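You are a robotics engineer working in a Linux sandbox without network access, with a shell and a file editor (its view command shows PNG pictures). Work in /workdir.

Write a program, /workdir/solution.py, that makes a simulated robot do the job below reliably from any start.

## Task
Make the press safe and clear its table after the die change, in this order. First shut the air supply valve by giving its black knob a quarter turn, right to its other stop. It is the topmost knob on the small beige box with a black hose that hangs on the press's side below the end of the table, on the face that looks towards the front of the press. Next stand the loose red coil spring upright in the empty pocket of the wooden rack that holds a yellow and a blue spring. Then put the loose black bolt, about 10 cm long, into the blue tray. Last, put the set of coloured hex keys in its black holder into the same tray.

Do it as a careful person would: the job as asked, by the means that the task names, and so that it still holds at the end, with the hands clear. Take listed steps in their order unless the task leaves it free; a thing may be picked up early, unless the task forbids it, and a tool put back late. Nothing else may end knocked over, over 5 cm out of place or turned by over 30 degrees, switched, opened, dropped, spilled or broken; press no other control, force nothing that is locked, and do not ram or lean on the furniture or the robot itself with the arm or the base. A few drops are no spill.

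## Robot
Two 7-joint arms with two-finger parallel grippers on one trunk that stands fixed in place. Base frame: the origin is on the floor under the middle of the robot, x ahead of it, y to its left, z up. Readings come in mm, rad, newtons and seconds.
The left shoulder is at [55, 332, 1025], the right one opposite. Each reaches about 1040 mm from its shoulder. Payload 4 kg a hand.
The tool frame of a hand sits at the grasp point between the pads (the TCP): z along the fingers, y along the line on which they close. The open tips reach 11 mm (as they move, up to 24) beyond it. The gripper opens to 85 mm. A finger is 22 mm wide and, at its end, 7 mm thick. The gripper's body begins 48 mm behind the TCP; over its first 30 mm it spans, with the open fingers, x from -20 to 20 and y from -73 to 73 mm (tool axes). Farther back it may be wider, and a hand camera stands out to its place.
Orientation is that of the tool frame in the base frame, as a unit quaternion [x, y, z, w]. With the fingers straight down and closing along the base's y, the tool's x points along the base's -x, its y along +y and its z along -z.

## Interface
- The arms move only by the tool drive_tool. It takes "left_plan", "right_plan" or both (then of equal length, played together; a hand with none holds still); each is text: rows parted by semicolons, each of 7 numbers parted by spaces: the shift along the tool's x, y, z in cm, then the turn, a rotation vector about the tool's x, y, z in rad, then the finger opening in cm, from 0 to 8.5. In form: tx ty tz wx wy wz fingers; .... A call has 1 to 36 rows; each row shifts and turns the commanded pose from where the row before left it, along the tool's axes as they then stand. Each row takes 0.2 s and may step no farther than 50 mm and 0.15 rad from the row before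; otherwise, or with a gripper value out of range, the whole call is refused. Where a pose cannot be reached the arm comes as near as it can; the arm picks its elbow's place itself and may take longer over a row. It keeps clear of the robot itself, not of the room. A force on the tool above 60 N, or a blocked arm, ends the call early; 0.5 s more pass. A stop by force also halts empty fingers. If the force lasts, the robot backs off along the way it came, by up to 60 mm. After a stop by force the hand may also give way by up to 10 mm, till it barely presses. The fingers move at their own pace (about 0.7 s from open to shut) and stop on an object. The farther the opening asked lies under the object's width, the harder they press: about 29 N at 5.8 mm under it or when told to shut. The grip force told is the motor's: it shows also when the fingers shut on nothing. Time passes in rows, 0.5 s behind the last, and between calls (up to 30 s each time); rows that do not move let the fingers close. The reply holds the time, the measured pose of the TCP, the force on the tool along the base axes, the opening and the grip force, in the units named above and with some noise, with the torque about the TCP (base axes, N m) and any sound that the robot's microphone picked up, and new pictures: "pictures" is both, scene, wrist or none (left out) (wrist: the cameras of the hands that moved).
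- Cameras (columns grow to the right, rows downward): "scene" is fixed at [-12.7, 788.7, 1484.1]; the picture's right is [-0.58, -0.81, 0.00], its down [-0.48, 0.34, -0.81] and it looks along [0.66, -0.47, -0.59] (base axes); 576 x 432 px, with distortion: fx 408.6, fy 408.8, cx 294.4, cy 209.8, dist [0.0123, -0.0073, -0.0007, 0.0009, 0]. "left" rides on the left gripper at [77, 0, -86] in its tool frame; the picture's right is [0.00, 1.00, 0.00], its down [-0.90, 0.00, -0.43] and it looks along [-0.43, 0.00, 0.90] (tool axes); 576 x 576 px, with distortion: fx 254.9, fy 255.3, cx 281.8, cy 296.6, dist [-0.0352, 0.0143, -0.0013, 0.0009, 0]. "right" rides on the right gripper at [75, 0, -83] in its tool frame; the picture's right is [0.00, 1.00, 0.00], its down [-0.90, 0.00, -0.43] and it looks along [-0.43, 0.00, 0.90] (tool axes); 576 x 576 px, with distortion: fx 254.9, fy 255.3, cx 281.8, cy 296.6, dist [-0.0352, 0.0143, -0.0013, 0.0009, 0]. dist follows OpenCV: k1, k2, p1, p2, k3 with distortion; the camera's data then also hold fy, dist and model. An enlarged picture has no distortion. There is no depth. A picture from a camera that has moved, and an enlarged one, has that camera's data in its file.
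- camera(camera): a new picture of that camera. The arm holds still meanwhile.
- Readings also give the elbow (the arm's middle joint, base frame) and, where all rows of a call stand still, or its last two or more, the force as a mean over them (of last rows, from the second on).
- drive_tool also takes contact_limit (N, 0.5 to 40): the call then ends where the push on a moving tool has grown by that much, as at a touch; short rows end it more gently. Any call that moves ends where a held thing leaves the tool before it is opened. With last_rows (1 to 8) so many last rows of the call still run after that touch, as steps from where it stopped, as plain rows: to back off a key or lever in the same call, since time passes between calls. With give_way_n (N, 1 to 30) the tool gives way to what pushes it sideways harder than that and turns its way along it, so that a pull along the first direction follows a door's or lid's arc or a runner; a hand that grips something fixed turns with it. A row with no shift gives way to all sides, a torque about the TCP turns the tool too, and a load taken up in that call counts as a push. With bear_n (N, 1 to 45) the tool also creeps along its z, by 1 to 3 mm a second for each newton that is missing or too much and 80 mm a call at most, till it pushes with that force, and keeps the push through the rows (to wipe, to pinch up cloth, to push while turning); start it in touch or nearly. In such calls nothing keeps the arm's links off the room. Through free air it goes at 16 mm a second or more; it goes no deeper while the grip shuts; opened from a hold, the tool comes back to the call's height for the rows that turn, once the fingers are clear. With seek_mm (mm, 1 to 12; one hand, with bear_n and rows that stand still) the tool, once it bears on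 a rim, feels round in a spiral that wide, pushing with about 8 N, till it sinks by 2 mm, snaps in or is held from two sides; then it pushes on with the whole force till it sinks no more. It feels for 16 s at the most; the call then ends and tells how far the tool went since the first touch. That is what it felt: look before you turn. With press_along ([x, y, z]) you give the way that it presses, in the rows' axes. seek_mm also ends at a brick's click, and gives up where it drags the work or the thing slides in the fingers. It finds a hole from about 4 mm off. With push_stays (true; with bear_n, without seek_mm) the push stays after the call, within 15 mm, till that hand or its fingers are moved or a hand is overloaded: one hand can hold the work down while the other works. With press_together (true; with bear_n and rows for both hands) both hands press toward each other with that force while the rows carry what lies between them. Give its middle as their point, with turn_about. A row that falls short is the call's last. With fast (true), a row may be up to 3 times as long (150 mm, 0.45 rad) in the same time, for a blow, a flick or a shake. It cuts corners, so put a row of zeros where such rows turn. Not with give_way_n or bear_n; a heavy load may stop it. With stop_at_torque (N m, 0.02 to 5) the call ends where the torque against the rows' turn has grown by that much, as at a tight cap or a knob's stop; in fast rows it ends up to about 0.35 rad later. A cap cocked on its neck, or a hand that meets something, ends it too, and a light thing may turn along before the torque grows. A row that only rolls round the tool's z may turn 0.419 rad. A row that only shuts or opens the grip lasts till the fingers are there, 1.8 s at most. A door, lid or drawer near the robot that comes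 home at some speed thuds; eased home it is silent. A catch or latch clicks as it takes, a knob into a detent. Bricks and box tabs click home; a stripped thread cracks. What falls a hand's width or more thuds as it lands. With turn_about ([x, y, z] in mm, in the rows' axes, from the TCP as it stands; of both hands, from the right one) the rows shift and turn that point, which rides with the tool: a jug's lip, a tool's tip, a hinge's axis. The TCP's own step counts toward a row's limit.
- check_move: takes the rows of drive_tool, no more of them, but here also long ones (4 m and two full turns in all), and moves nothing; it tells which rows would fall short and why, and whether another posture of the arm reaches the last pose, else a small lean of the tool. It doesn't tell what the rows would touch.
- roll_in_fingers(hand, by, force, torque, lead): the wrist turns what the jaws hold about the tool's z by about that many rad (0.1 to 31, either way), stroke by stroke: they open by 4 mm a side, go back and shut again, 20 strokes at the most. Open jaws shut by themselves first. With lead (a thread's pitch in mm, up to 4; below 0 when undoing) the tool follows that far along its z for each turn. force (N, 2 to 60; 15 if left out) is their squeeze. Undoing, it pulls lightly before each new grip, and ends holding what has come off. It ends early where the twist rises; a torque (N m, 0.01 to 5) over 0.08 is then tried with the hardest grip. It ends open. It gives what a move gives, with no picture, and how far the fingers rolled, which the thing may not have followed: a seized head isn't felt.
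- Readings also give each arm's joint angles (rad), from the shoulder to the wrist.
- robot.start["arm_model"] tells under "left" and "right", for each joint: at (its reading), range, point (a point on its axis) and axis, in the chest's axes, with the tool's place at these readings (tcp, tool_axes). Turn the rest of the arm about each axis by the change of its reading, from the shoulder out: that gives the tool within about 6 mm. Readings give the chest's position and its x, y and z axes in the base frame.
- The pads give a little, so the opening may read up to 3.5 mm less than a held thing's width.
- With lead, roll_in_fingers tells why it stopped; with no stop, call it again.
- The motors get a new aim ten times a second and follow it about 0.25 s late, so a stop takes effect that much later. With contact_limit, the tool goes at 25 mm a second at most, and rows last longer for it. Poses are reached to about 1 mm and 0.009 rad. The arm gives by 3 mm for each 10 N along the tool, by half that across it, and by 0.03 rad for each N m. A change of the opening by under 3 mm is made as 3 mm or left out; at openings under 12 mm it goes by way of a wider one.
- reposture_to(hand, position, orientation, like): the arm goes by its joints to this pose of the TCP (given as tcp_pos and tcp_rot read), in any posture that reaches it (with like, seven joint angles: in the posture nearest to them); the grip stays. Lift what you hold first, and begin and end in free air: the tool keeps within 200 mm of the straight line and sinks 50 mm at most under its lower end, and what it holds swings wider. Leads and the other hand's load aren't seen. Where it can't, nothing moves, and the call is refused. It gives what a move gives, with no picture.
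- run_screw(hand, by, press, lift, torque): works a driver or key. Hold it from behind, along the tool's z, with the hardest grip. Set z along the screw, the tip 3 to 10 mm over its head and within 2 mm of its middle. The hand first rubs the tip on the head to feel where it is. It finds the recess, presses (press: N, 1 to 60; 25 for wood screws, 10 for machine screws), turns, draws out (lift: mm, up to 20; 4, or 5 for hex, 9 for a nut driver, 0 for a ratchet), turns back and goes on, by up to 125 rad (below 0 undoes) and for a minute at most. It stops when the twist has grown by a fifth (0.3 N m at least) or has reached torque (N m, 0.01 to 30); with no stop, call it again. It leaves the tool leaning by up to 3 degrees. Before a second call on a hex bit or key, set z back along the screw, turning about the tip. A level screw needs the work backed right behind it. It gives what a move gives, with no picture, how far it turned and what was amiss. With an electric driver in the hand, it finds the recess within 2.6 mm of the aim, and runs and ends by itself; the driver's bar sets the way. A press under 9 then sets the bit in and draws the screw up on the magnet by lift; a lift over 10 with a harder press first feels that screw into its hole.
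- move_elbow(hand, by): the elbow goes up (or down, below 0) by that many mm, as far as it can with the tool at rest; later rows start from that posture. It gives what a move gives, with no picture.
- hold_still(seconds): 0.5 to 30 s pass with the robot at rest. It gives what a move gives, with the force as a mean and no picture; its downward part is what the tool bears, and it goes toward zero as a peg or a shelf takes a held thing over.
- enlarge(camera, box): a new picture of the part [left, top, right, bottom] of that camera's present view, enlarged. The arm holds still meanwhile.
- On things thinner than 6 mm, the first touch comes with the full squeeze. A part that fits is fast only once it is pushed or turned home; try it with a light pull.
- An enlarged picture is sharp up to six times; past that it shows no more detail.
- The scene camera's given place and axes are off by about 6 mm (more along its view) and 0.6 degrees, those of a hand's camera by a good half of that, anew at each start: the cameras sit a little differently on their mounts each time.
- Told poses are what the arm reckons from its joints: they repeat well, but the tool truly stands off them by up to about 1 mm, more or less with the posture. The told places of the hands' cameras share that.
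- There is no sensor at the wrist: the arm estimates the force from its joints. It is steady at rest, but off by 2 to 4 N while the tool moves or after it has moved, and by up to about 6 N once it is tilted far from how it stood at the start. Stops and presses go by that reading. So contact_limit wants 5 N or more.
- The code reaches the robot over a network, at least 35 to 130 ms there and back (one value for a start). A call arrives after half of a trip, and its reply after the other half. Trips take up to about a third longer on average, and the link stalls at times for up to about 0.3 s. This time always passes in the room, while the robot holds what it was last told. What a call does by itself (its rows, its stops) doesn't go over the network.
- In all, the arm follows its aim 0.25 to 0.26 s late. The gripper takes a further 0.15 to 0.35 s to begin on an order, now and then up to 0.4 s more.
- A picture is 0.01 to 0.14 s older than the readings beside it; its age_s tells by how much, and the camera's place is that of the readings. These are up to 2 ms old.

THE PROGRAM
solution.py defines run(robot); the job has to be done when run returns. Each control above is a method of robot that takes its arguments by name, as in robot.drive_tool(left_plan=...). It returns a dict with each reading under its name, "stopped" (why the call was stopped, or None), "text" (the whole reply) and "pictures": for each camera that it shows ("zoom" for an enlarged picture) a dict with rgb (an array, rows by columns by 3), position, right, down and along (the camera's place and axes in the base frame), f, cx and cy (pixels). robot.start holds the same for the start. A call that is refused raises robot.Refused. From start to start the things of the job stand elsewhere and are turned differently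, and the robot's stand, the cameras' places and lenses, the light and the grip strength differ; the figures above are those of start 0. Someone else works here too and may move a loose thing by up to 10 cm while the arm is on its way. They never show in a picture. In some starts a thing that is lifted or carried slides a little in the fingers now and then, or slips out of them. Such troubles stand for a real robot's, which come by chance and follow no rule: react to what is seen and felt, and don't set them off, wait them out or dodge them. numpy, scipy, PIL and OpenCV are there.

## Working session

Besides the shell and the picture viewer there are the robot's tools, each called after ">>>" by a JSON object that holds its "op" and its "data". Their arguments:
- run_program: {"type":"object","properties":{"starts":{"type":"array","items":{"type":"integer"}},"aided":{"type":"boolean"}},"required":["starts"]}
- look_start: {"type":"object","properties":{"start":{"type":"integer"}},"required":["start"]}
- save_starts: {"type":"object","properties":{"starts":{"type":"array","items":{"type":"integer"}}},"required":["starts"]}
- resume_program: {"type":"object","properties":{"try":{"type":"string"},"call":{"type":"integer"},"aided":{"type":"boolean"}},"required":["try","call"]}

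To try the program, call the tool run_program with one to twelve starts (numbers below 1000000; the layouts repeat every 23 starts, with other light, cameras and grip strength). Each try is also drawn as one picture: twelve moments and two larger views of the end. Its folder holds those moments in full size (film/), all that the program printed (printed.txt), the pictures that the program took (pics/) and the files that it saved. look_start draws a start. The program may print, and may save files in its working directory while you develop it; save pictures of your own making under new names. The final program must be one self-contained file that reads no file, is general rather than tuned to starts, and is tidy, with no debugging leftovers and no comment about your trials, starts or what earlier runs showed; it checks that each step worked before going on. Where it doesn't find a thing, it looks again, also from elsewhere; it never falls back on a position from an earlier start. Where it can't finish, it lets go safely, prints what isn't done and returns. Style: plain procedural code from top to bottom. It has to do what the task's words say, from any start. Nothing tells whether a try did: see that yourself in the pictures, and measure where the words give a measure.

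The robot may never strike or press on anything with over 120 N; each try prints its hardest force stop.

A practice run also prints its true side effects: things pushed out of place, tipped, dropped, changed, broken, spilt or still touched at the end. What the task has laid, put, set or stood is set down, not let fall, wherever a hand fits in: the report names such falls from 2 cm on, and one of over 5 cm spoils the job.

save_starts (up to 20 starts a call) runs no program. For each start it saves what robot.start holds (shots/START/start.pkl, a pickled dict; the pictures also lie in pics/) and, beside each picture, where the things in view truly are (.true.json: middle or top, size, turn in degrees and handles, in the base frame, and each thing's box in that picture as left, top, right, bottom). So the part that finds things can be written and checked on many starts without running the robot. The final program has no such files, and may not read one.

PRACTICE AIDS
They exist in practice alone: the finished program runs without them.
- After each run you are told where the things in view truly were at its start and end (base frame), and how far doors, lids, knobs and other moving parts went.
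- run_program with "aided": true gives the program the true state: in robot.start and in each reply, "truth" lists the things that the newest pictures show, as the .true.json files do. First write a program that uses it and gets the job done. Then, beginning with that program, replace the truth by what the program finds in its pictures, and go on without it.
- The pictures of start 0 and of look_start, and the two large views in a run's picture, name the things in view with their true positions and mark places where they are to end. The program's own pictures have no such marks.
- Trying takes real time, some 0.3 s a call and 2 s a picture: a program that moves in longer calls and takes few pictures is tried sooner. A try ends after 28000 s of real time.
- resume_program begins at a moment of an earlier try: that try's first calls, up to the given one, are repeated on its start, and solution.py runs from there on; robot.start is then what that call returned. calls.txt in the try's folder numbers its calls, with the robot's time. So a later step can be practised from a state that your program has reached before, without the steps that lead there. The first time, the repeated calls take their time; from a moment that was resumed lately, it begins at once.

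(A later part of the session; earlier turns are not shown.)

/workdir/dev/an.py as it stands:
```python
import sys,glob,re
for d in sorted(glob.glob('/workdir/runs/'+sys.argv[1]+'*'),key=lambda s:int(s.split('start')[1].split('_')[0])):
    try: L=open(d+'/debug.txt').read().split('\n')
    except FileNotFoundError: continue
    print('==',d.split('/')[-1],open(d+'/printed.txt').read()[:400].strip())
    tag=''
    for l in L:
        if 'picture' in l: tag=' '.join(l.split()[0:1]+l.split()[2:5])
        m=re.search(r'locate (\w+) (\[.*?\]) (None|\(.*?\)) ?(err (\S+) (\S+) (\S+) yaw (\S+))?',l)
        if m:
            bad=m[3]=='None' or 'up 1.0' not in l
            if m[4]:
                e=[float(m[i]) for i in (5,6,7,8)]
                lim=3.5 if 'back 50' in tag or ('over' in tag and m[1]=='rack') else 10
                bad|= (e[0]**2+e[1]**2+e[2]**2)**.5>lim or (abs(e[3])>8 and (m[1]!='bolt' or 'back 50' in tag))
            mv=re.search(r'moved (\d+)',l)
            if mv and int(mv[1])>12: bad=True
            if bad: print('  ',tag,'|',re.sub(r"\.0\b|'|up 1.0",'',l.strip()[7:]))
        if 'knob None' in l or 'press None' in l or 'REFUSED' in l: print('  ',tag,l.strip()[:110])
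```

>>> {"op": "run_program", "data": {"starts": [1009,1013,1014,1015,1016,1017,1018,1019,1020,1021,1022,1023], "aided": true}}

```text
start 1009: the program ran to its end; ended at 406 s after 175 calls; force stops 0; side effects: none; picture: runs/034_start1009/film.png
truly, at the start (base frame, mm): air supply valve middle [576.0, -137.0, 533.0], turned to 45.0 degrees (shut -45.0, open 45.0); die spring middle [666.0, -344.0, 945.0], turned 65.0 degrees; free spring pocket top [714.0, -460.0, 911.0], turned 90.0 degrees; short slot bolt middle [721.0, -185.0, 950.0], turned 148.0 degrees; parts tray middle [1008.0, -53.0, 937.0], turned 98.0 degrees; hex key set middle [913.0, -278.0, 914.0], turned -52.0 degrees
truly, at the end (base frame, mm): air supply valve middle [576.0, -137.0, 533.0], turned to -45.0 degrees (shut -45.0, open 45.0); die spring middle [714.0, -460.0, 957.0], turned 58.0 degrees; free spring pocket top [714.0, -460.0, 911.0], turned 90.0 degrees; short slot bolt middle [952.0, -86.0, 954.0], turned 157.0 degrees; parts tray middle [1005.0, -55.0, 937.0], turned 97.0 degrees; hex key set middle [1038.0, -64.0, 918.0], turned -22.0 degrees
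truly, parts that move: air supply valve turns from -45 (shut) to 45 (open) degrees: 45 at the start, -45 to 45 on the way, -45 at the end
move-spring/r/c2/t30 move-bolt/r/c6/t50 move-keys/r/c5/t60 move-tray/r/c4/t55 move-keys/r/c6/t40 move-tray/r/c4/t60

start 1013: the program ran to its end; ended at 462 s after 221 calls; force stops 0; side effects: none; picture: runs/034_start1013/film.png
truly, at the start (base frame, mm): air supply valve middle [626.0, -37.0, 533.0], turned to 45.0 degrees (shut -45.0, open 45.0); die spring middle [885.0, -282.0, 945.0], turned 160.0 degrees; free spring pocket top [765.0, -360.0, 911.0], turned 90.0 degrees; short slot bolt middle [693.0, -98.0, 950.0], turned 54.0 degrees; parts tray middle [983.0, 76.0, 937.0], turned -79.0 degrees; hex key set middle [950.0, -166.0, 914.0], turned -72.0 degrees
truly, at the end (base frame, mm): air supply valve middle [626.0, -37.0, 533.0], turned to -45.0 degrees (shut -45.0, open 45.0); die spring middle [766.0, -364.0, 957.0], turned -165.0 degrees; free spring pocket top [765.0, -360.0, 911.0], turned 90.0 degrees; short slot bolt middle [922.0, 86.0, 954.0], turned 72.0 degrees; parts tray middle [982.0, 76.0, 937.0], turned -77.0 degrees; hex key set middle [1010.0, 95.0, 918.0], turned 41.0 degrees
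truly, parts that move: air supply valve turns from -45 (shut) to 45 (open) degrees: 45 at the start, -45 to 45 on the way, -45 at the end
move-spring/r/c2/t45 move-bolt/l/c6/t45 drag-keys/r/c4/t48 move-keys/l/c6/t55 move-tray/r/c3/t60 move-keys/r/c7/t40 SLIP move-keys/r/c7/t40 move-tray/r/c4/t60

start 1014: the program ran to its end; ended at 397 s after 193 calls; force stops 0; side effects: none; picture: runs/034_start1014/film.png
truly, at the start (base frame, mm): air supply valve middle [626.0, -87.0, 533.0], turned to 45.0 degrees (shut -45.0, open 45.0); die spring middle [736.0, -232.0, 945.0], turned -11.0 degrees; free spring pocket top [765.0, -410.0, 911.0], turned 90.0 degrees; short slot bolt middle [771.0, -46.0, 950.0], turned -179.0 degrees; parts tray middle [946.0, -2.0, 937.0], turned 17.0 degrees; hex key set middle [990.0, -369.0, 914.0], turned -72.0 degrees
truly, at the end (base frame, mm): air supply valve middle [626.0, -87.0, 533.0], turned to -45.0 degrees (shut -45.0, open 45.0); die spring middle [764.0, -411.0, 957.0], turned -26.0 degrees; free spring pocket top [765.0, -410.0, 911.0], turned 90.0 degrees; short slot bolt middle [904.0, 48.0, 954.0], turned -163.0 degrees; parts tray middle [943.0, -3.0, 937.0], turned 17.0 degrees; hex key set middle [954.0, -31.0, 918.0], turned 17.0 degrees
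truly, parts that move: air supply valve turns from -45 (shut) to 45 (open) degrees: 45 at the start, -45 to 45 on the way, -45 at the end
move-spring/r/c2/t30 move-bolt/l/c5/t50 drag-keys/r/c8/t60 move-keys/r/c6/t65 move-tray/r/c3/t55 move-keys/r/c5/t35 move-tray/r/c3/t55

start 1015: the program ran to its end; ended at 312 s after 155 calls; force stops 0; side effects: none; picture: runs/034_start1015/film.png
truly, at the start (base frame, mm): air supply valve middle [576.0, -87.0, 533.0], turned to 45.0 degrees (shut -45.0, open 45.0); die spring middle [695.0, -492.0, 945.0], turned 69.0 degrees; free spring pocket top [715.0, -410.0, 911.0], turned 90.0 degrees; short slot bolt middle [676.0, -144.0, 950.0], turned 140.0 degrees; parts tray middle [908.0, 12.0, 937.0], turned 4.0 degrees; hex key set middle [896.0, -225.0, 914.0], turned 148.0 degrees
truly, at the end (base frame, mm): air supply valve middle [576.0, -87.0, 533.0], turned to -45.0 degrees (shut -45.0, open 45.0); die spring middle [714.0, -409.0, 957.0], turned 77.0 degrees; free spring pocket top [715.0, -410.0, 911.0], turned 90.0 degrees; short slot bolt middle [879.0, 69.0, 954.0], turned -177.0 degrees; parts tray middle [908.0, 12.0, 937.0], turned 4.0 degrees; hex key set middle [911.0, -18.0, 918.0], turned -176.0 degrees
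truly, parts that move: air supply valve turns from -45 (shut) to 45 (open) degrees: 45 at the start, -45 to 45 on the way, -45 at the end; right run button slides from 0 (shut) to 6 (open) mm: -0 at the start, -0 to -0 on the way, -0 at the end
move-spring/r/c2/t30 move-bolt/l/c5/t50 move-tray/r/c3/t45 move-keys/r/c6/t35 move-tray/r/c3/t45

start 1016: the program ran to its end; ended at 332 s after 156 calls; force stops 0; side effects: none; picture: runs/034_start1016/film.png
truly, at the start (base frame, mm): air supply valve middle [626.0, -37.0, 533.0], turned to 45.0 degrees (shut -45.0, open 45.0); die spring middle [721.0, -188.0, 945.0], turned 91.0 degrees; free spring pocket top [765.0, -360.0, 911.0], turned 90.0 degrees; short slot bolt middle [717.0, -56.0, 950.0], turned 50.0 degrees; parts tray middle [914.0, 38.0, 937.0], turned 109.0 degrees; hex key set middle [848.0, -220.0, 914.0], turned 142.0 degrees
truly, at the end (base frame, mm): air supply valve middle [626.0, -37.0, 533.0], turned to -45.0 degrees (shut -45.0, open 45.0); die spring middle [765.0, -361.0, 957.0], turned 69.0 degrees; free spring pocket top [765.0, -360.0, 911.0], turned 90.0 degrees; short slot bolt middle [870.0, -6.0, 954.0], turned 33.0 degrees; parts tray middle [916.0, 39.0, 937.0], turned 109.0 degrees; hex key set middle [949.0, 36.0, 918.0], turned 178.0 degrees
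truly, parts that move: air supply valve turns from -45 (shut) to 45 (open) degrees: 45 at the start, -45 to 45 on the way, -45 at the end; mode selector turns from -50 (shut) to 50 (open) degrees: 50 at the start, 50 to 50 on the way, 50 at the end
move-spring/r/c2/t30 move-bolt/r/c5/t45 move-tray/r/c3/t50 move-keys/r/c6/t30 move-tray/r/c3/t50

start 1017: the program ran to its end; ended at 360 s after 179 calls; force stops 0; side effects: none; picture: runs/034_start1017/film.png
truly, at the start (base frame, mm): air supply valve middle [504.0, 311.0, 533.0], turned to 45.0 degrees (shut -45.0, open 45.0); die spring middle [746.0, 210.0, 945.0], turned -7.0 degrees; free spring pocket top [831.0, 180.0, 911.0], turned 135.0 degrees; short slot bolt middle [672.0, 394.0, 950.0], turned 60.0 degrees; parts tray middle [780.0, 680.0, 937.0], turned -48.0 degrees; hex key set middle [943.0, 400.0, 914.0], turned 102.0 degrees
truly, at the end (base frame, mm): air supply valve middle [504.0, 311.0, 533.0], turned to -45.0 degrees (shut -45.0, open 45.0); die spring middle [831.0, 179.0, 957.0], turned 15.0 degrees; free spring pocket top [831.0, 180.0, 911.0], turned 135.0 degrees; short slot bolt middle [723.0, 660.0, 954.0], turned 132.0 degrees; parts tray middle [782.0, 681.0, 937.0], turned -48.0 degrees; hex key set middle [813.0, 691.0, 918.0], turned -179.0 degrees
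truly, parts that move: air supply valve turns from -45 (shut) to 45 (open) degrees: 45 at the start, -45 to 45 on the way, -45 at the end; right run button slides from 0 (shut) to 6 (open) mm: -0 at the start, -0 to -0 on the way, -0 at the end
move-spring/l/c2/t30 move-bolt/l/c5/t30 drag-keys/l/c5/t44 move-keys/l/c6/t50 move-tray/l/c3/t30 move-keys/l/c5/t25 move-tray/l/c3/t25

start 1018: the program ran to its end; ended at 524 s after 217 calls; force stops 0; side effects: none; picture: runs/034_start1018/film.png
truly, at the start (base frame, mm): air supply valve middle [626.0, -87.0, 533.0], turned to 45.0 degrees (shut -45.0, open 45.0); die spring middle [904.0, -312.0, 945.0], turned -83.0 degrees; free spring pocket top [765.0, -410.0, 911.0], turned 90.0 degrees; short slot bolt middle [760.0, 74.0, 950.0], turned 1.0 degrees; parts tray middle [1007.0, -14.0, 937.0], turned -62.0 degrees; hex key set middle [985.0, -222.0, 914.0], turned -94.0 degrees
truly, at the end (base frame, mm): air supply valve middle [626.0, -87.0, 533.0], turned to -45.0 degrees (shut -45.0, open 45.0); die spring middle [764.0, -414.0, 957.0], turned -72.0 degrees; free spring pocket top [765.0, -410.0, 911.0], turned 90.0 degrees; short slot bolt middle [946.0, -22.0, 954.0], turned -11.0 degrees; parts tray middle [1007.0, -14.0, 937.0], turned -63.0 degrees; hex key set middle [1031.0, 9.0, 918.0], turned -124.0 degrees
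truly, parts that move: air supply valve turns from -45 (shut) to 45 (open) degrees: 45 at the start, -45 to 45 on the way, -45 at the end
move-spring/r/c2/t40 move-bolt/r/c6/t55 drag-keys/r/c5/t60 move-tray/r/c4/t55 move-keys/r/c7/t35 SLIP drag-keys/r/c5/t44 move-keys/r/c5/t40 move-keys/r/c5/t25 move-tray/r/c4/t55

start 1019: the program ran to its end; ended at 264 s after 127 calls; force stops 0; side effects: none; picture: runs/034_start1019/film.png
truly, at the start (base frame, mm): air supply valve middle [504.0, 311.0, 533.0], turned to 45.0 degrees (shut -45.0, open 45.0); die spring middle [795.0, 403.0, 945.0], turned 36.0 degrees; free spring pocket top [831.0, 180.0, 911.0], turned 135.0 degrees; short slot bolt middle [580.0, 371.0, 950.0], turned 125.0 degrees; parts tray middle [765.0, 702.0, 937.0], turned 66.0 degrees; hex key set middle [761.0, 288.0, 914.0], turned 63.0 degrees
truly, at the end (base frame, mm): air supply valve middle [504.0, 311.0, 533.0], turned to -45.0 degrees (shut -45.0, open 45.0); die spring middle [832.0, 179.0, 957.0], turned 38.0 degrees; free spring pocket top [831.0, 180.0, 911.0], turned 135.0 degrees; short slot bolt middle [811.0, 655.0, 954.0], turned 157.0 degrees; parts tray middle [765.0, 702.0, 937.0], turned 66.0 degrees; hex key set middle [753.0, 709.0, 922.0], turned 36.0 degrees
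truly, parts that move: air supply valve turns from -45 (shut) to 45 (open) degrees: 45 at the start, -45 to 45 on the way, -45 at the end; right run button slides from 0 (shut) to 6 (open) mm: -0 at the start, -0 to -0 on the way, -0 at the end
move-spring/l/c2/t30 move-bolt/l/c5/t35 move-keys/l/c5/t25 SLIP move-keys/l/c5/t25

start 1020: the program ran to its end; ended at 449 s after 211 calls; force stops 0; side effects: none; picture: runs/034_start1020/film.png
truly, at the start (base frame, mm): air supply valve middle [626.0, -36.0, 533.0], turned to 45.0 degrees (shut -45.0, open 45.0); die spring middle [790.0, -248.0, 945.0], turned -91.0 degrees; free spring pocket top [765.0, -360.0, 911.0], turned 90.0 degrees; short slot bolt middle [734.0, -12.0, 950.0], turned 54.0 degrees; parts tray middle [1015.0, 49.0, 937.0], turned 103.0 degrees; hex key set middle [965.0, -285.0, 914.0], turned -104.0 degrees
truly, at the end (base frame, mm): air supply valve middle [626.0, -36.0, 533.0], turned to -45.0 degrees (shut -45.0, open 45.0); die spring middle [764.0, -360.0, 957.0], turned -108.0 degrees; free spring pocket top [765.0, -360.0, 911.0], turned 90.0 degrees; short slot bolt middle [926.0, 67.0, 954.0], turned 103.0 degrees; parts tray middle [1015.0, 49.0, 937.0], turned 103.0 degrees; hex key set middle [1028.0, 64.0, 918.0], turned -146.0 degrees
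truly, parts that move: air supply valve turns from -45 (shut) to 45 (open) degrees: 45 at the start, -45 to 45 on the way, -45 at the end
move-spring/r/c2/t30 move-bolt/l/c6/t55 drag-keys/r/c6/t60 move-keys/r/c6/t50 move-tray/r/c4/t60 move-tray/r/c3/t55 move-keys/r/c7/t45 move-tray/r/c4/t60

start 1021: the program ran to its end; ended at 373 s after 173 calls; force stops 0; side effects: none; picture: runs/034_start1021/film.png
truly, at the start (base frame, mm): air supply valve middle [576.0, -137.0, 533.0], turned to 45.0 degrees (shut -45.0, open 45.0); die spring middle [656.0, -294.0, 945.0], turned -2.0 degrees; free spring pocket top [714.0, -460.0, 911.0], turned 90.0 degrees; short slot bolt middle [674.0, 5.0, 950.0], turned -65.0 degrees; parts tray middle [943.0, -48.0, 937.0], turned -40.0 degrees; hex key set middle [818.0, -297.0, 914.0], turned 19.0 degrees
truly, at the end (base frame, mm): air supply valve middle [576.0, -137.0, 533.0], turned to -45.0 degrees (shut -45.0, open 45.0); die spring middle [714.0, -460.0, 957.0], turned -11.0 degrees; free spring pocket top [714.0, -460.0, 911.0], turned 90.0 degrees; short slot bolt middle [891.0, -81.0, 954.0], turned -52.0 degrees; parts tray middle [944.0, -50.0, 937.0], turned -40.0 degrees; hex key set middle [972.0, -35.0, 918.0], turned 11.0 degrees
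truly, parts that move: air supply valve turns from -45 (shut) to 45 (open) degrees: 45 at the start, -45 to 45 on the way, -45 at the end
move-spring/r/c2/t30 move-bolt/r/c5/t45 move-tray/l/c4/t50 move-tray/r/c3/t25 move-keys/r/c6/t25 move-tray/r/c3/t40

start 1022: the program ran to its end; ended at 224 s after 108 calls; force stops 0; side effects: none; picture: runs/034_start1022/film.png
truly, at the start (base frame, mm): air supply valve middle [504.0, 311.0, 533.0], turned to 45.0 degrees (shut -45.0, open 45.0); die spring middle [814.0, 421.0, 945.0], turned 129.0 degrees; free spring pocket top [831.0, 180.0, 911.0], turned 135.0 degrees; short slot bolt middle [614.0, 461.0, 950.0], turned 6.0 degrees; parts tray middle [758.0, 693.0, 937.0], turned 178.0 degrees; hex key set middle [708.0, 346.0, 914.0], turned -128.0 degrees
truly, at the end (base frame, mm): air supply valve middle [504.0, 311.0, 533.0], turned to -45.0 degrees (shut -45.0, open 45.0); die spring middle [831.0, 180.0, 957.0], turned 128.0 degrees; free spring pocket top [831.0, 180.0, 911.0], turned 135.0 degrees; short slot bolt middle [723.0, 750.0, 954.0], turned 5.0 degrees; parts tray middle [758.0, 693.0, 937.0], turned 178.0 degrees; hex key set middle [760.0, 679.0, 918.0], turned -153.0 degrees
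truly, parts that move: air supply valve turns from -45 (shut) to 45 (open) degrees: 45 at the start, -45 to 45 on the way, -45 at the end; right run button slides from 0 (shut) to 6 (open) mm: -0 at the start, -0 to -0 on the way, -0 at the end
move-spring/l/c2/t30 move-bolt/l/c5/t30 move-keys/l/c5/t25

start 1023: the program ran to its end; ended at 437 s after 225 calls; force stops 0; side effects: none; picture: runs/034_start1023/film.png
truly, at the start (base frame, mm): air supply valve middle [676.0, -87.0, 533.0], turned to 45.0 degrees (shut -45.0, open 45.0); die spring middle [752.0, -271.0, 945.0], turned 180.0 degrees; free spring pocket top [815.0, -410.0, 911.0], turned 90.0 degrees; short slot bolt middle [760.0, -9.0, 950.0], turned -171.0 degrees; parts tray middle [941.0, -21.0, 937.0], turned 174.0 degrees; hex key set middle [837.0, -270.0, 914.0], turned 80.0 degrees
truly, at the end (base frame, mm): air supply valve middle [676.0, -87.0, 533.0], turned to -45.0 degrees (shut -45.0, open 45.0); die spring middle [812.0, -412.0, 957.0], turned 175.0 degrees; free spring pocket top [815.0, -410.0, 911.0], turned 90.0 degrees; short slot bolt middle [912.0, -83.0, 954.0], turned 171.0 degrees; parts tray middle [942.0, -25.0, 937.0], turned 173.0 degrees; hex key set middle [946.0, 4.0, 918.0], turned 6.0 degrees
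truly, parts that move: air supply valve turns from -45 (shut) to 45 (open) degrees: 45 at the start, -45 to 45 on the way, -45 at the end
move-spring/r/c2/t30 move-bolt/r/c5/t45 move-keys/r/c5/t40 SLIP move-tray/l/c3/t55 move-keys/r/c5/t30 SLIP move-keys/r/c5/t30 SLIP move-keys/r/c5/t30 move-tray/l/c3/t50 move-tray/l/c3/t50
```

```bash
cd /workdir/dev; python an.py 034 2>&1 | cut -c1-200 | head -70; grep -c "picture again" ../runs/034_*/debug.txt; grep -A1 "picture again" ../runs/034_*/debug.txt | grep locate | cut -c16-190 | head -30
```

```text
== 034_start1009 move-spring/r/c2/t30 move-bolt/r/c6/t50 move-keys/r/c5/t60 move-tray/r/c4/t55 move-keys/r/c6/t40 move-tray/r/c4/t60
   [21] stock | tray [0.36] ([983, -87, 938], 8, ) err -30.4 29.9 0 yaw 89.9 BAD  0.8s
   [23] again | tray [0.35, 0.64] ([1009, -54, 938], -82, ) err -1.2 -0.5 0 yaw 0.1 moved 200 0.9s
   [163] tray back 50 | tray [0.55] ([814, -104, 938], -83, ) err 1 -3.7 0 yaw -0.4 moved 3 0.5s
== 034_start1013 move-spring/r/c2/t45 move-bolt/l/c6/t45 drag-keys/r/c4/t48 move-keys/l/c6/t55 move-tray/r/c3/t60 move-keys/r/c7/t40 SLIP move-keys/r/c7/t40 move-tray/r/c4/t60
   [62] spring over spring | rack [0.35, 0.35] ([827, -360, 922], 0, ) err 4 -0.1 0 yaw 0.3 moved 3 1.9s
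   [119] keys left keys | keys [0.51] ([857, -110, 914], -65, ) err -13.7 2.1 0 yaw 0.3 BAD moved 23 0.3s
   [121] stock | keys [0.61] ([865, -124, 914], -64, ) err 2.2 3.5 0 yaw 0.7 moved 16 0.3s
   [155] tray back 50 | tray [0.52] ([990, 77, 938], 102, ) err 0.8 6.8 0 yaw 1.1 moved 5 0.5s
   [180] keys left keys | keys [0.05, 0.56] ([765, -160, 914], -3, ) err 1.4 0.2 0 yaw -1 moved 70 5.7s
   [209] tray back 50 | tray [0.54] ([807, 30, 938], 102, ) err 0.6 6.1 0 yaw 1.2 moved 5 0.4s
== 034_start1014 move-spring/r/c2/t30 move-bolt/l/c5/t50 drag-keys/r/c8/t60 move-keys/r/c6/t65 move-tray/r/c3/t55 move-keys/r/c5/t35 move-tray/r/c3/t55
== 034_start1015 move-spring/r/c2/t30 move-bolt/l/c5/t50 move-tray/r/c3/t45 move-keys/r/c6/t35 move-tray/r/c3/t45
== 034_start1016 move-spring/r/c2/t30 move-bolt/r/c5/t45 move-tray/r/c3/t50 move-keys/r/c6/t30 move-tray/r/c3/t50
== 034_start1017 move-spring/l/c2/t30 move-bolt/l/c5/t30 drag-keys/l/c5/t44 move-keys/l/c6/t50 move-tray/l/c3/t30 move-keys/l/c5/t25 move-tray/l/c3/t25
== 034_start1018 move-spring/r/c2/t40 move-bolt/r/c6/t55 drag-keys/r/c5/t60 move-tray/r/c4/t55 move-keys/r/c7/t35 SLIP drag-keys/r/c5/t44 move-keys/r/c5/t40 move-keys/r/c5/t25 move-tray/r/c4/t55
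   [141] keys left keys | keys [0.06, 0.23, 0.44, 0.47, 0.26] ([924, -278, 918], 86, up 0) err -0.9 1.3 4 yaw 0 tilt 180 moved 144 7.3s
   [144] stock | keys [0.58] ([923, -277, 918], 85, up 0) err -1.5 1.5 4 yaw 0 tilt 180 moved 1 0.4s
   [148] keys back 130 | keys [0.51] ([926, -277, 918], 85, up 0) err 0.9 2.4 4 yaw 0 tilt 180 moved 3 0.3s
   [150] keys back 50 | keys [0.46, 0.43, 0.46, 0.19] ([924, -276, 918], 86, up 0) err -1.2 3.2 4 yaw 0 tilt 180 moved 3 2.0s
   [158] keys left keys | keys [0.19, 0.32, 0.35, 0.26, 0.37, 0.2, 0.32, 0.34, 0.26] ([869, -283, 918], 67, up 0) err -5 -3.1 4 yaw 0 tilt 180 moved 33 9.9s
   [160] stock | keys [0.39, 0.39, 0.4, 0.26, 0.35, 0.4, 0.39, 0.39, 0.26] ([870, -278, 918], 68, up 0) err -3.7 1.6 4 yaw 0 tilt 180 moved 5 9.8s
   [164] keys back 130 | keys [0.31, 0.31, 0.31, 0.29, 0.24, 0.26, 0.32, 0.3, 0.29] ([869, -288, 918], 66, up 0) err -5.4 -7.7 4 yaw 0 BAD tilt 180 moved 5 8.9s
   [166] keys back 50 | keys [0.33, 0.29, 0.3, 0.28, 0.31, 0.32, 0.29, 0.3, 0.28] ([870, -286, 918], 67, up 0) err -4.2 -5.9 4 yaw 0 tilt 180 moved 2 8.2s
   [176] keys left keys | keys [0.22, 0.44, 0.38, 0.18, 0.23, 0.22, 0.44, 0.38, 0.18] ([793, -269, 914], 2, up -1) err 2.6 -2.3 0 yaw 0 tilt 180 moved 56 11.7s
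   [178] stock | keys [0.34, 0.34, 0.33, 0.19, 0.34, 0.34, 0.34, 0.32, 0.19] ([790, -270, 914], 1, up -1) err 0.4 -3.5 0 yaw 0 tilt 180 moved 3 10.5s
   [182] keys back 130 | keys [0.45, 0.45, 0.36, 0.2] ([794, -270, 914], -1, up -1) err 4.2 -3.1 0 yaw 0 tilt 180 moved 4 1.7s
   [184] keys back 50 | keys [0.49, 0.51, 0.43, 0.18] ([793, -270, 914], -1, up -1) err 2.9 -3 0 yaw 0 tilt 180 moved 1 1.9s
   [196] keys left keys | keys [0.52] ([787, -45, 918], 31, up -1) err 5.2 -0.4 0 yaw 0 tilt 180 moved 5 0.4s
   [198] stock | keys [0.32, 0.35, 0.52, 0.24] ([778, -44, 922], -149, up 0) err -3.6 0.7 4 yaw 0 tilt 180 moved 104 1.9s
== 034_start1019 move-spring/l/c2/t30 move-bolt/l/c5/t35 move-keys/l/c5/t25 SLIP move-keys/l/c5/t25
   [101] keys left keys | keys [0.11, 0.33, 0.53, 0.49, 0.16] ([730, 302, 914], 66, up -1) err 2.9 -1.4 -4 yaw 0 tilt 90 moved 61 6.9s
   [105] stock | keys [0.36, 0.36, 0.42, 0.17, 0.21, 0.36, 0.36, 0.42, 0.17] ([725, 303, 914], 68, up -1) err -1.8 -0 -4 yaw 0 tilt 90 moved 6 7.4s
   [110] keys back 130 | keys [0.47, 0.47, 0.51, 0.16] ([730, 300, 914], 67, up -1) err 3.4 -2.5 -4 yaw 0 tilt 90 moved 2 1.5s
   [112] keys back 50 | keys [0.48, 0.48, 0.5, 0.16] ([730, 300, 914], 66, up -1) err 3.3 -2.9 -4 yaw 0 tilt 90 moved 1 1.4s
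   [124] keys left keys | keys [0.4, 0.4, 0.61, 0.23] ([753, 710, 922], -144, up 0) err -0.1 0.6 0 yaw 0 tilt 90 moved 97 2.8s
== 034_start1020 move-spring/r/c2/t30 move-bolt/l/c6/t55 drag-keys/r/c6/t60 move-keys/r/c6/t50 move-tray/r/c4/t60 move-tray/r/c3/t55 move-keys/r/c7/t45 move-tray/r/c4/t60
   [98] stock | bolt [0.36, 0.34] None   1.5s
   [151] tray left tray | tray [0.31, 0.62] ([947, 40, 938], 89, ) err -1.1 0.9 0 yaw -0.7 moved 110 1.5s
   [154] stock | bolt [0.19, 0.55] ([866, 82, 954], 103, ) err 2.4 -1.1 0 yaw 13.5 BAD moved 45 1.5s
== 034_start1021 move-spring/r/c2/t30 move-bolt/r/c5/t45 move-tray/l/c4/t50 move-tray/r/c3/t25 move-keys/r/c6/t25 move-tray/r/c3/t40
   [25] again | keys [0.42] None   5.0s
== 034_start1022 move-spring/l/c2/t30 move-bolt/l/c5/t30 move-keys/l/c5/t25
   [85] bolt left bolt | bolt [0.86] ([724, 751, 954], 2, ) err 1.4 0.5 0 yaw -2.9 moved 17 0.3s
== 034_start1023 move-spring/r/c2/t30 move-bolt/r/c5/t45 move-keys/r/c5/t40 SLIP move-tray/l/c3/t55 move-keys/r/c5/t30 SLIP move-keys/r/c5/t30 SLIP move-keys/r/c5/t30 move-tray/l/c3/t50 move-tray/l/c3
   [142] keys left keys | keys [0.58] ([797, -266, 914], 18, ) err 0.6 -1.7 0 yaw -1.8 moved 17 0.3s
../runs/034_start1009/debug.txt:1
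../runs/034_start1013/debug.txt:1
../runs/034_start1014/debug.txt:0
../runs/034_start1015/debug.txt:1
../runs/034_start1016/debug.txt:2
../runs/034_start1017/debug.txt:1
../runs/034_start1018/debug.txt:1
../runs/034_start1019/debug.txt:1
../runs/034_start1020/debug.txt:1
../runs/034_start1021/debug.txt:1
../runs/034_start1022/debug.txt:1
../runs/034_start1023/debug.txt:0
rt1009/debug.txt-     locate tray [0.35, 0.64] ([1009.0, -54.0, 938.0], -82, 'up 1.0') err -1.2 -0.5 0.0 yaw 0.1 moved 200 0.9s
rt1013/debug.txt-     locate tray [0.51, 0.53] ([986.0, 77.0, 938.0], 101, 'up 1.0') err -0.9 2.8 0.0 yaw -0.1 moved 2 0.9s
rt1015/debug.txt-     locate tray [0.66] ([908.0, 11.0, 938.0], -176, 'up 1.0') err -0.3 -0.8 0.0 yaw 0.1 moved 1 0.3s
rt1016/debug.txt-     locate tray [0.54] ([916.0, 39.0, 938.0], 110, 'up 1.0') err 0.2 -2.5 0.0 yaw 0.5 moved 10 0.3s
rt1016/debug.txt-     locate tray [0.56] ([915.0, 40.0, 938.0], 110, 'up 1.0') err 1.2 -1.9 0.0 yaw 0.6 moved 1 0.3s
rt1017/debug.txt-     locate tray [0.6] ([785.0, 678.0, 938.0], 132, 'up 1.0') err 4.7 2.9 0.0 yaw 0.0 moved 4 0.3s
rt1018/debug.txt-     locate tray [0.5, 0.5] ([1012.0, -14.0, 938.0], 118, 'up 1.0') err 2.8 4.5 0.0 yaw 0.4 moved 6 1.1s
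rt1019/debug.txt-     locate tray [0.67] ([767.0, 703.0, 938.0], 66, 'up 1.0') err 1.2 -1.4 0.0 yaw 0.1 moved 3 0.3s
rt1020/debug.txt-     locate tray [0.49, 0.51] ([1019.0, 51.0, 938.0], 103, 'up 1.0') err 1.4 -4.1 0.0 yaw 0.5 moved 7 1.0s
rt1021/debug.txt-     locate tray [0.57] ([947.0, -44.0, 938.0], 140, 'up 1.0') err 0.2 5.8 0.0 yaw -0.5 moved 9 0.3s
rt1022/debug.txt-     locate tray [0.59] ([761.0, 692.0, 938.0], 177, 'up 1.0') err -3.0 1.2 0.0 yaw -0.6 moved 4 0.3s
```

```bash
cd /workdir; awk '/PLAN move-keys/{n++} n>=1' runs/034_start1019/debug.txt | cut -c1-210 | tail -48; grep "locate bolt" runs/034_start1020/debug.txt | cut -c1-150 | tail -8
```

```text
PLAN move-keys/l/c5/t25 from [761.31 287.32 900.  ] to [752.62 707.67 904.  ]
  [89] 177.9 drive l [ 570.9  406.5 1197.4] w64.4 g0.0 F[0.4, 0.0, -1.6]  
  [92] 184.1 drive l [ 744.7  258.1 1056.5] w64.4 g0.0 F[0.9, -1.0, -0.3]  
  [93] picture keys back 130 keys [761. 288. 914.] 63
     locate keys [0.65] ([761.0, 287.0, 914.0], 62, 'up 1.0') err -0.5 -0.5 0.0 yaw -0.6 moved 1 0.2s
  [94] 185.9 drive l [754.8 273.  978.2] w64.4 g0.0 F[-0.1, -0.9, -0.4]  
  [95] picture keys back 50 keys [761. 288. 914.] 63
     locate keys [0.66] ([761.0, 289.0, 914.0], 63, 'up 1.0') err 1.4 0.2 0.0 yaw -0.4 moved 2 0.2s
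  [96] 188.9 drive l [758.1 285.  929.9] w64.4 g0.1 F[0.0, -0.7, -0.5]  
  [97] 190.8 drive l [758.3 284.3 930.1] w36.0 g33.9 F[1.6, -1.3, -0.7]  
  [98] 192.3 drive l [ 759.   283.9 1021.6] w0.0 g27.3 F[-0.1, -1.4, -1.0] stopped in row 6 (left hand): the held thing left the tool; the commanded pose is now the  
  [99] 194.3 drive l [ 748.8  270.6 1092. ] w0.0 g27.7 F[-0.4, -0.7, -1.6]  
  [100] 196.1 drive l [ 748.9  270.9 1091.4] w85.3 g0.0 F[-0.2, -1.2, -1.2]  
  [101] picture keys left keys [727. 303. 914.] 67
     locate keys [0.11, 0.33, 0.53, 0.49, 0.16] ([730.0, 302.0, 914.0], 66, 'up -1.0') err 2.9 -1.4 -4.0 yaw 0.0 tilt 90 moved 61 6.9s
  [105] picture stock
     locate rack [0.56] ([871.0, 222.0, 922.0], 45, 'up 1.0') err -0.6 1.5 0.0 yaw 0.2 moved 2 0.4s
     locate tray [0.61] ([766.0, 701.0, 938.0], 66, 'up 1.0') err -0.7 -1.6 0.0 yaw 0.3 moved 2 0.3s
     locate spring [0.52] ([832.0, 178.0, 956.0], 5, 'up 1.0') err -0.8 -0.5 -0.5 yaw -0.0 moved 2 0.3s
     locate keys [0.36, 0.36, 0.42, 0.17, 0.21, 0.36, 0.36, 0.42, 0.17] ([725.0, 303.0, 914.0], 68, 'up -1.0') err -1.8 -0.0 -4.0 yaw 0.0 tilt 90 moved 6 7.4s
     locate bolt [0.51, 0.5] ([811.0, 656.0, 954.0], 60, 'up 1.0') err 0.1 -0.8 0.0 yaw -6.7 moved 3 1.4s
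PLAN move-keys/l/c5/t25 from [729.89 301.61 928.  ] to [752.62 707.67 932.  ]
  [106] 222.0 drive l [ 571.   406.6 1196.9] w64.4 g0.1 F[0.5, -0.4, -0.7]  
  [109] 228.4 drive l [ 716.8  271.8 1056.7] w64.4 g0.0 F[-0.2, -1.2, -0.9]  
  [110] picture keys back 130 keys [727. 303. 914.] 67
     locate keys [0.47, 0.47, 0.51, 0.16] ([730.0, 300.0, 914.0], 67, 'up -1.0') err 3.4 -2.5 -4.0 yaw 0.0 tilt 90 moved 2 1.5s
  [111] 231.4 drive l [725.1 286.8 978.8] w64.4 g0.0 F[0.0, -0.9, 0.1]  
  [112] picture keys back 50 keys [727. 303. 914.] 67
     locate keys [0.48, 0.48, 0.5, 0.16] ([730.0, 300.0, 914.0], 66, 'up -1.0') err 3.3 -2.9 -4.0 yaw 0.0 tilt 90 moved 1 1.4s
  [113] 235.6 drive l [727.7 295.3 929.9] w64.4 g0.0 F[-0.3, -1.1, 0.7]  
  [114] 237.2 drive l [727.6 295.1 929.9] w28.1 g33.9 F[0.6, -0.8, 0.8]  
  [115] 239.2 drive l [ 727.3  294.6 1053.6] w28.1 g33.8 F[0.5, -0.7, -2.4]  
  [116] 242.7 drive l [ 749.7  705.3 1055.4] w28.1 g34.3 F[0.1, -1.3, -1.1]  
  [117] picture keys over keys [ 756.  710. 1036.] 36
     locate tray [0.53] ([766.0, 702.0, 938.0], 66, 'up 1.0') err 0.7 -1.0 0.0 yaw 0.5 moved 1 0.3s
  [118] 243.9 drive l [ 749.6  705.1 1055.3] w28.1 g33.7 F[0.2, -1.3, -1.5]  
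  [119] 249.0 drive l [747.7 705.7 942.6] w28.1 g33.5 F[1.3, -1.4, -2.1]  
  [120] 251.3 drive l [747.6 705.4 936.6] w28.1 g33.3 F[-0.1, -1.1, -0.4] stopped in row 9 (left hand): the force on the tool changed by as much as was asked; the c 
  [121] 252.5 drive l [747.5 705.3 936.5] w44.4 g0.0 F[-0.8, -1.0, -0.7]  
  [122] 253.8 drive l [ 732.5  693.8 1023.9] w44.4 g0.1 F[-0.1, -1.2, -2.3]  
  [123] 255.7 drive l [ 732.   693.3 1024.5] w85.3 g0.0 F[0.4, -0.9, -1.1]  
  [124] picture keys left keys [753. 709. 918.] 36
     locate keys [0.4, 0.4, 0.61, 0.23] ([753.0, 710.0, 922.0], -144, 'up 0.0') err -0.1 0.6 0.0 yaw 0.0 tilt 90 moved 97 2.8s
     locate bolt [0.49, 0.49] ([734.0, -12.0, 950.0], 54, 'up 1.0') err 0.2 -0.3 0.0 yaw -0.0 moved 2 1.9s
     locate bolt [0.56] ([957.0, 56.0, 954.0], 76, 'up 1.0') err 1.1 -2.9 0.0 yaw 2.3 moved 4 0.3s
     locate bolt [0.36, 0.34] None   1.5s
     locate bolt [0.37, 0.36] ([954.0, 58.0, 954.0], 82, 'up 1.0') err 2.2 0.8 0.0 yaw 8.2 moved 6 1.7s
     locate bolt [0.36, 0.39] ([956.0, 61.0, 954.0], 81, 'up 1.0') err 5.2 -0.3 0.0 yaw 7.5 moved 7 2.6s
     locate bolt [0.19, 0.55] ([866.0, 82.0, 954.0], 103, 'up 1.0') err 2.4 -1.1 0.0 yaw 13.5 BAD moved 45 1.5s
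     locate bolt [0.55] ([779.0, 83.0, 954.0], 87, 'up 1.0') err 3.0 1.0 -0.0 yaw -2.0 moved 9 0.3s
     locate bolt [0.57] ([780.0, 84.0, 954.0], 104, 'up 1.0') err 3.9 -0.1 -0.0 yaw 14.9 BAD moved 3 0.3s
```

```bash
cd /workdir; awk '/PLAN move-tray/{n++} n==1' runs/034_start1020/debug.txt | cut -c1-230 | head -24
```

```text
PLAN move-tray/r/c4/t60 from [1018.04   49.12  900.  ] to [805.35  48.74 900.  ]
  [136] 303.8 drive r [ 686.7 -177.8 1179.1] w30.7 g0.0 F[0.7, -0.4, 1.1]  
  [139] 308.8 drive r [ 929.3  -55.  1087.9] w30.7 g0.0 F[0.8, -0.6, -0.1]  
  [140] picture tray back 130 tray [1015.   49.  938.] 103
     locate tray [0.57] ([1014.0, 47.0, 938.0], 103, 'up 1.0') err -1.8 1.5 0.0 yaw -0.4 moved 9 0.4s
  [141] 311.0 drive r [ 959.4  -44.1 1018.2] w30.7 g0.1 F[0.5, -0.5, 0.5]  
  [142] picture tray back 50 tray [1015.   49.  938.] 103
     locate tray [0.55] ([1016.0, 48.0, 938.0], 103, 'up 1.0') err -1.5 -1.0 0.0 yaw 0.3 moved 4 0.5s
  [143] 314.5 drive r [988.8 -40.  975.3] w30.7 g0.0 F[0.6, -0.5, 0.5]  
  [144] 315.8 drive r [988.5 -39.5 975.5] w2.9 g20.6 F[0.9, 0.1, 0.7]  
  [145] 317.0 drive r [991.9 -40.  976.5] w3.1 g20.6 F[0.4, -1.2, -2.5]  
  [146] 324.6 drive r [ 832.5  -38.6 1007. ] w4.4 g21.9 F[0.7, 1.7, 1.7] stopped in row 23 (right hand): the force on the tool changed by as much as was asked; the 
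  [147] 326.0 drive r [ 835.3  -40.4 1000.3] w6.5 g24.4 F[-3.9, -5.4, 21.5]  
  [148] 327.2 drive r [833.2 -37.2 974.7] w22.9 g0.1 F[1.2, 0.2, 3.4]  
  [149] 328.7 drive r [ 788.5  -46.6 1047.9] w22.9 g0.1 F[0.2, -0.6, 0.0]  
  [150] 330.5 drive r [ 788.6  -46.6 1048.1] w85.3 g0.1 F[0.1, -0.5, -0.1]  
  [151] picture tray left tray [948.  41. 938.] 90
     locate tray [0.31, 0.62] ([947.0, 40.0, 938.0], 89, 'up 1.0') err -1.1 0.9 0.0 yaw -0.7 moved 110 1.5s
  [154] picture stock
     locate rack [0.54] ([822.0, -358.0, 922.0], 1, 'up 1.0') err -1.2 2.0 0.0 yaw 0.5 moved 3 0.4s
     locate tray [0.47, 0.47] ([942.0, 38.0, 938.0], 89, 'up 1.0') err -3.5 6.2 0.0 yaw -0.8 moved 6 1.0s
     locate spring [0.55] ([764.0, -357.0, 956.0], -15, 'up 1.0') err -2.3 -1.2 -0.5 yaw -0.0 moved 2 0.3s
     locate keys [0.65] ([753.0, -217.0, 914.0], -178, 'up 1.0') err -1.4 -0.8 0.0 yaw 0.8 moved 2 0.2s
     locate bolt [0.19, 0.55] ([866.0, 82.0, 954.0], 103, 'up 1.0') err 2.4 -1.1 0.0 yaw 13.5 BAD moved 45 1.5s
```

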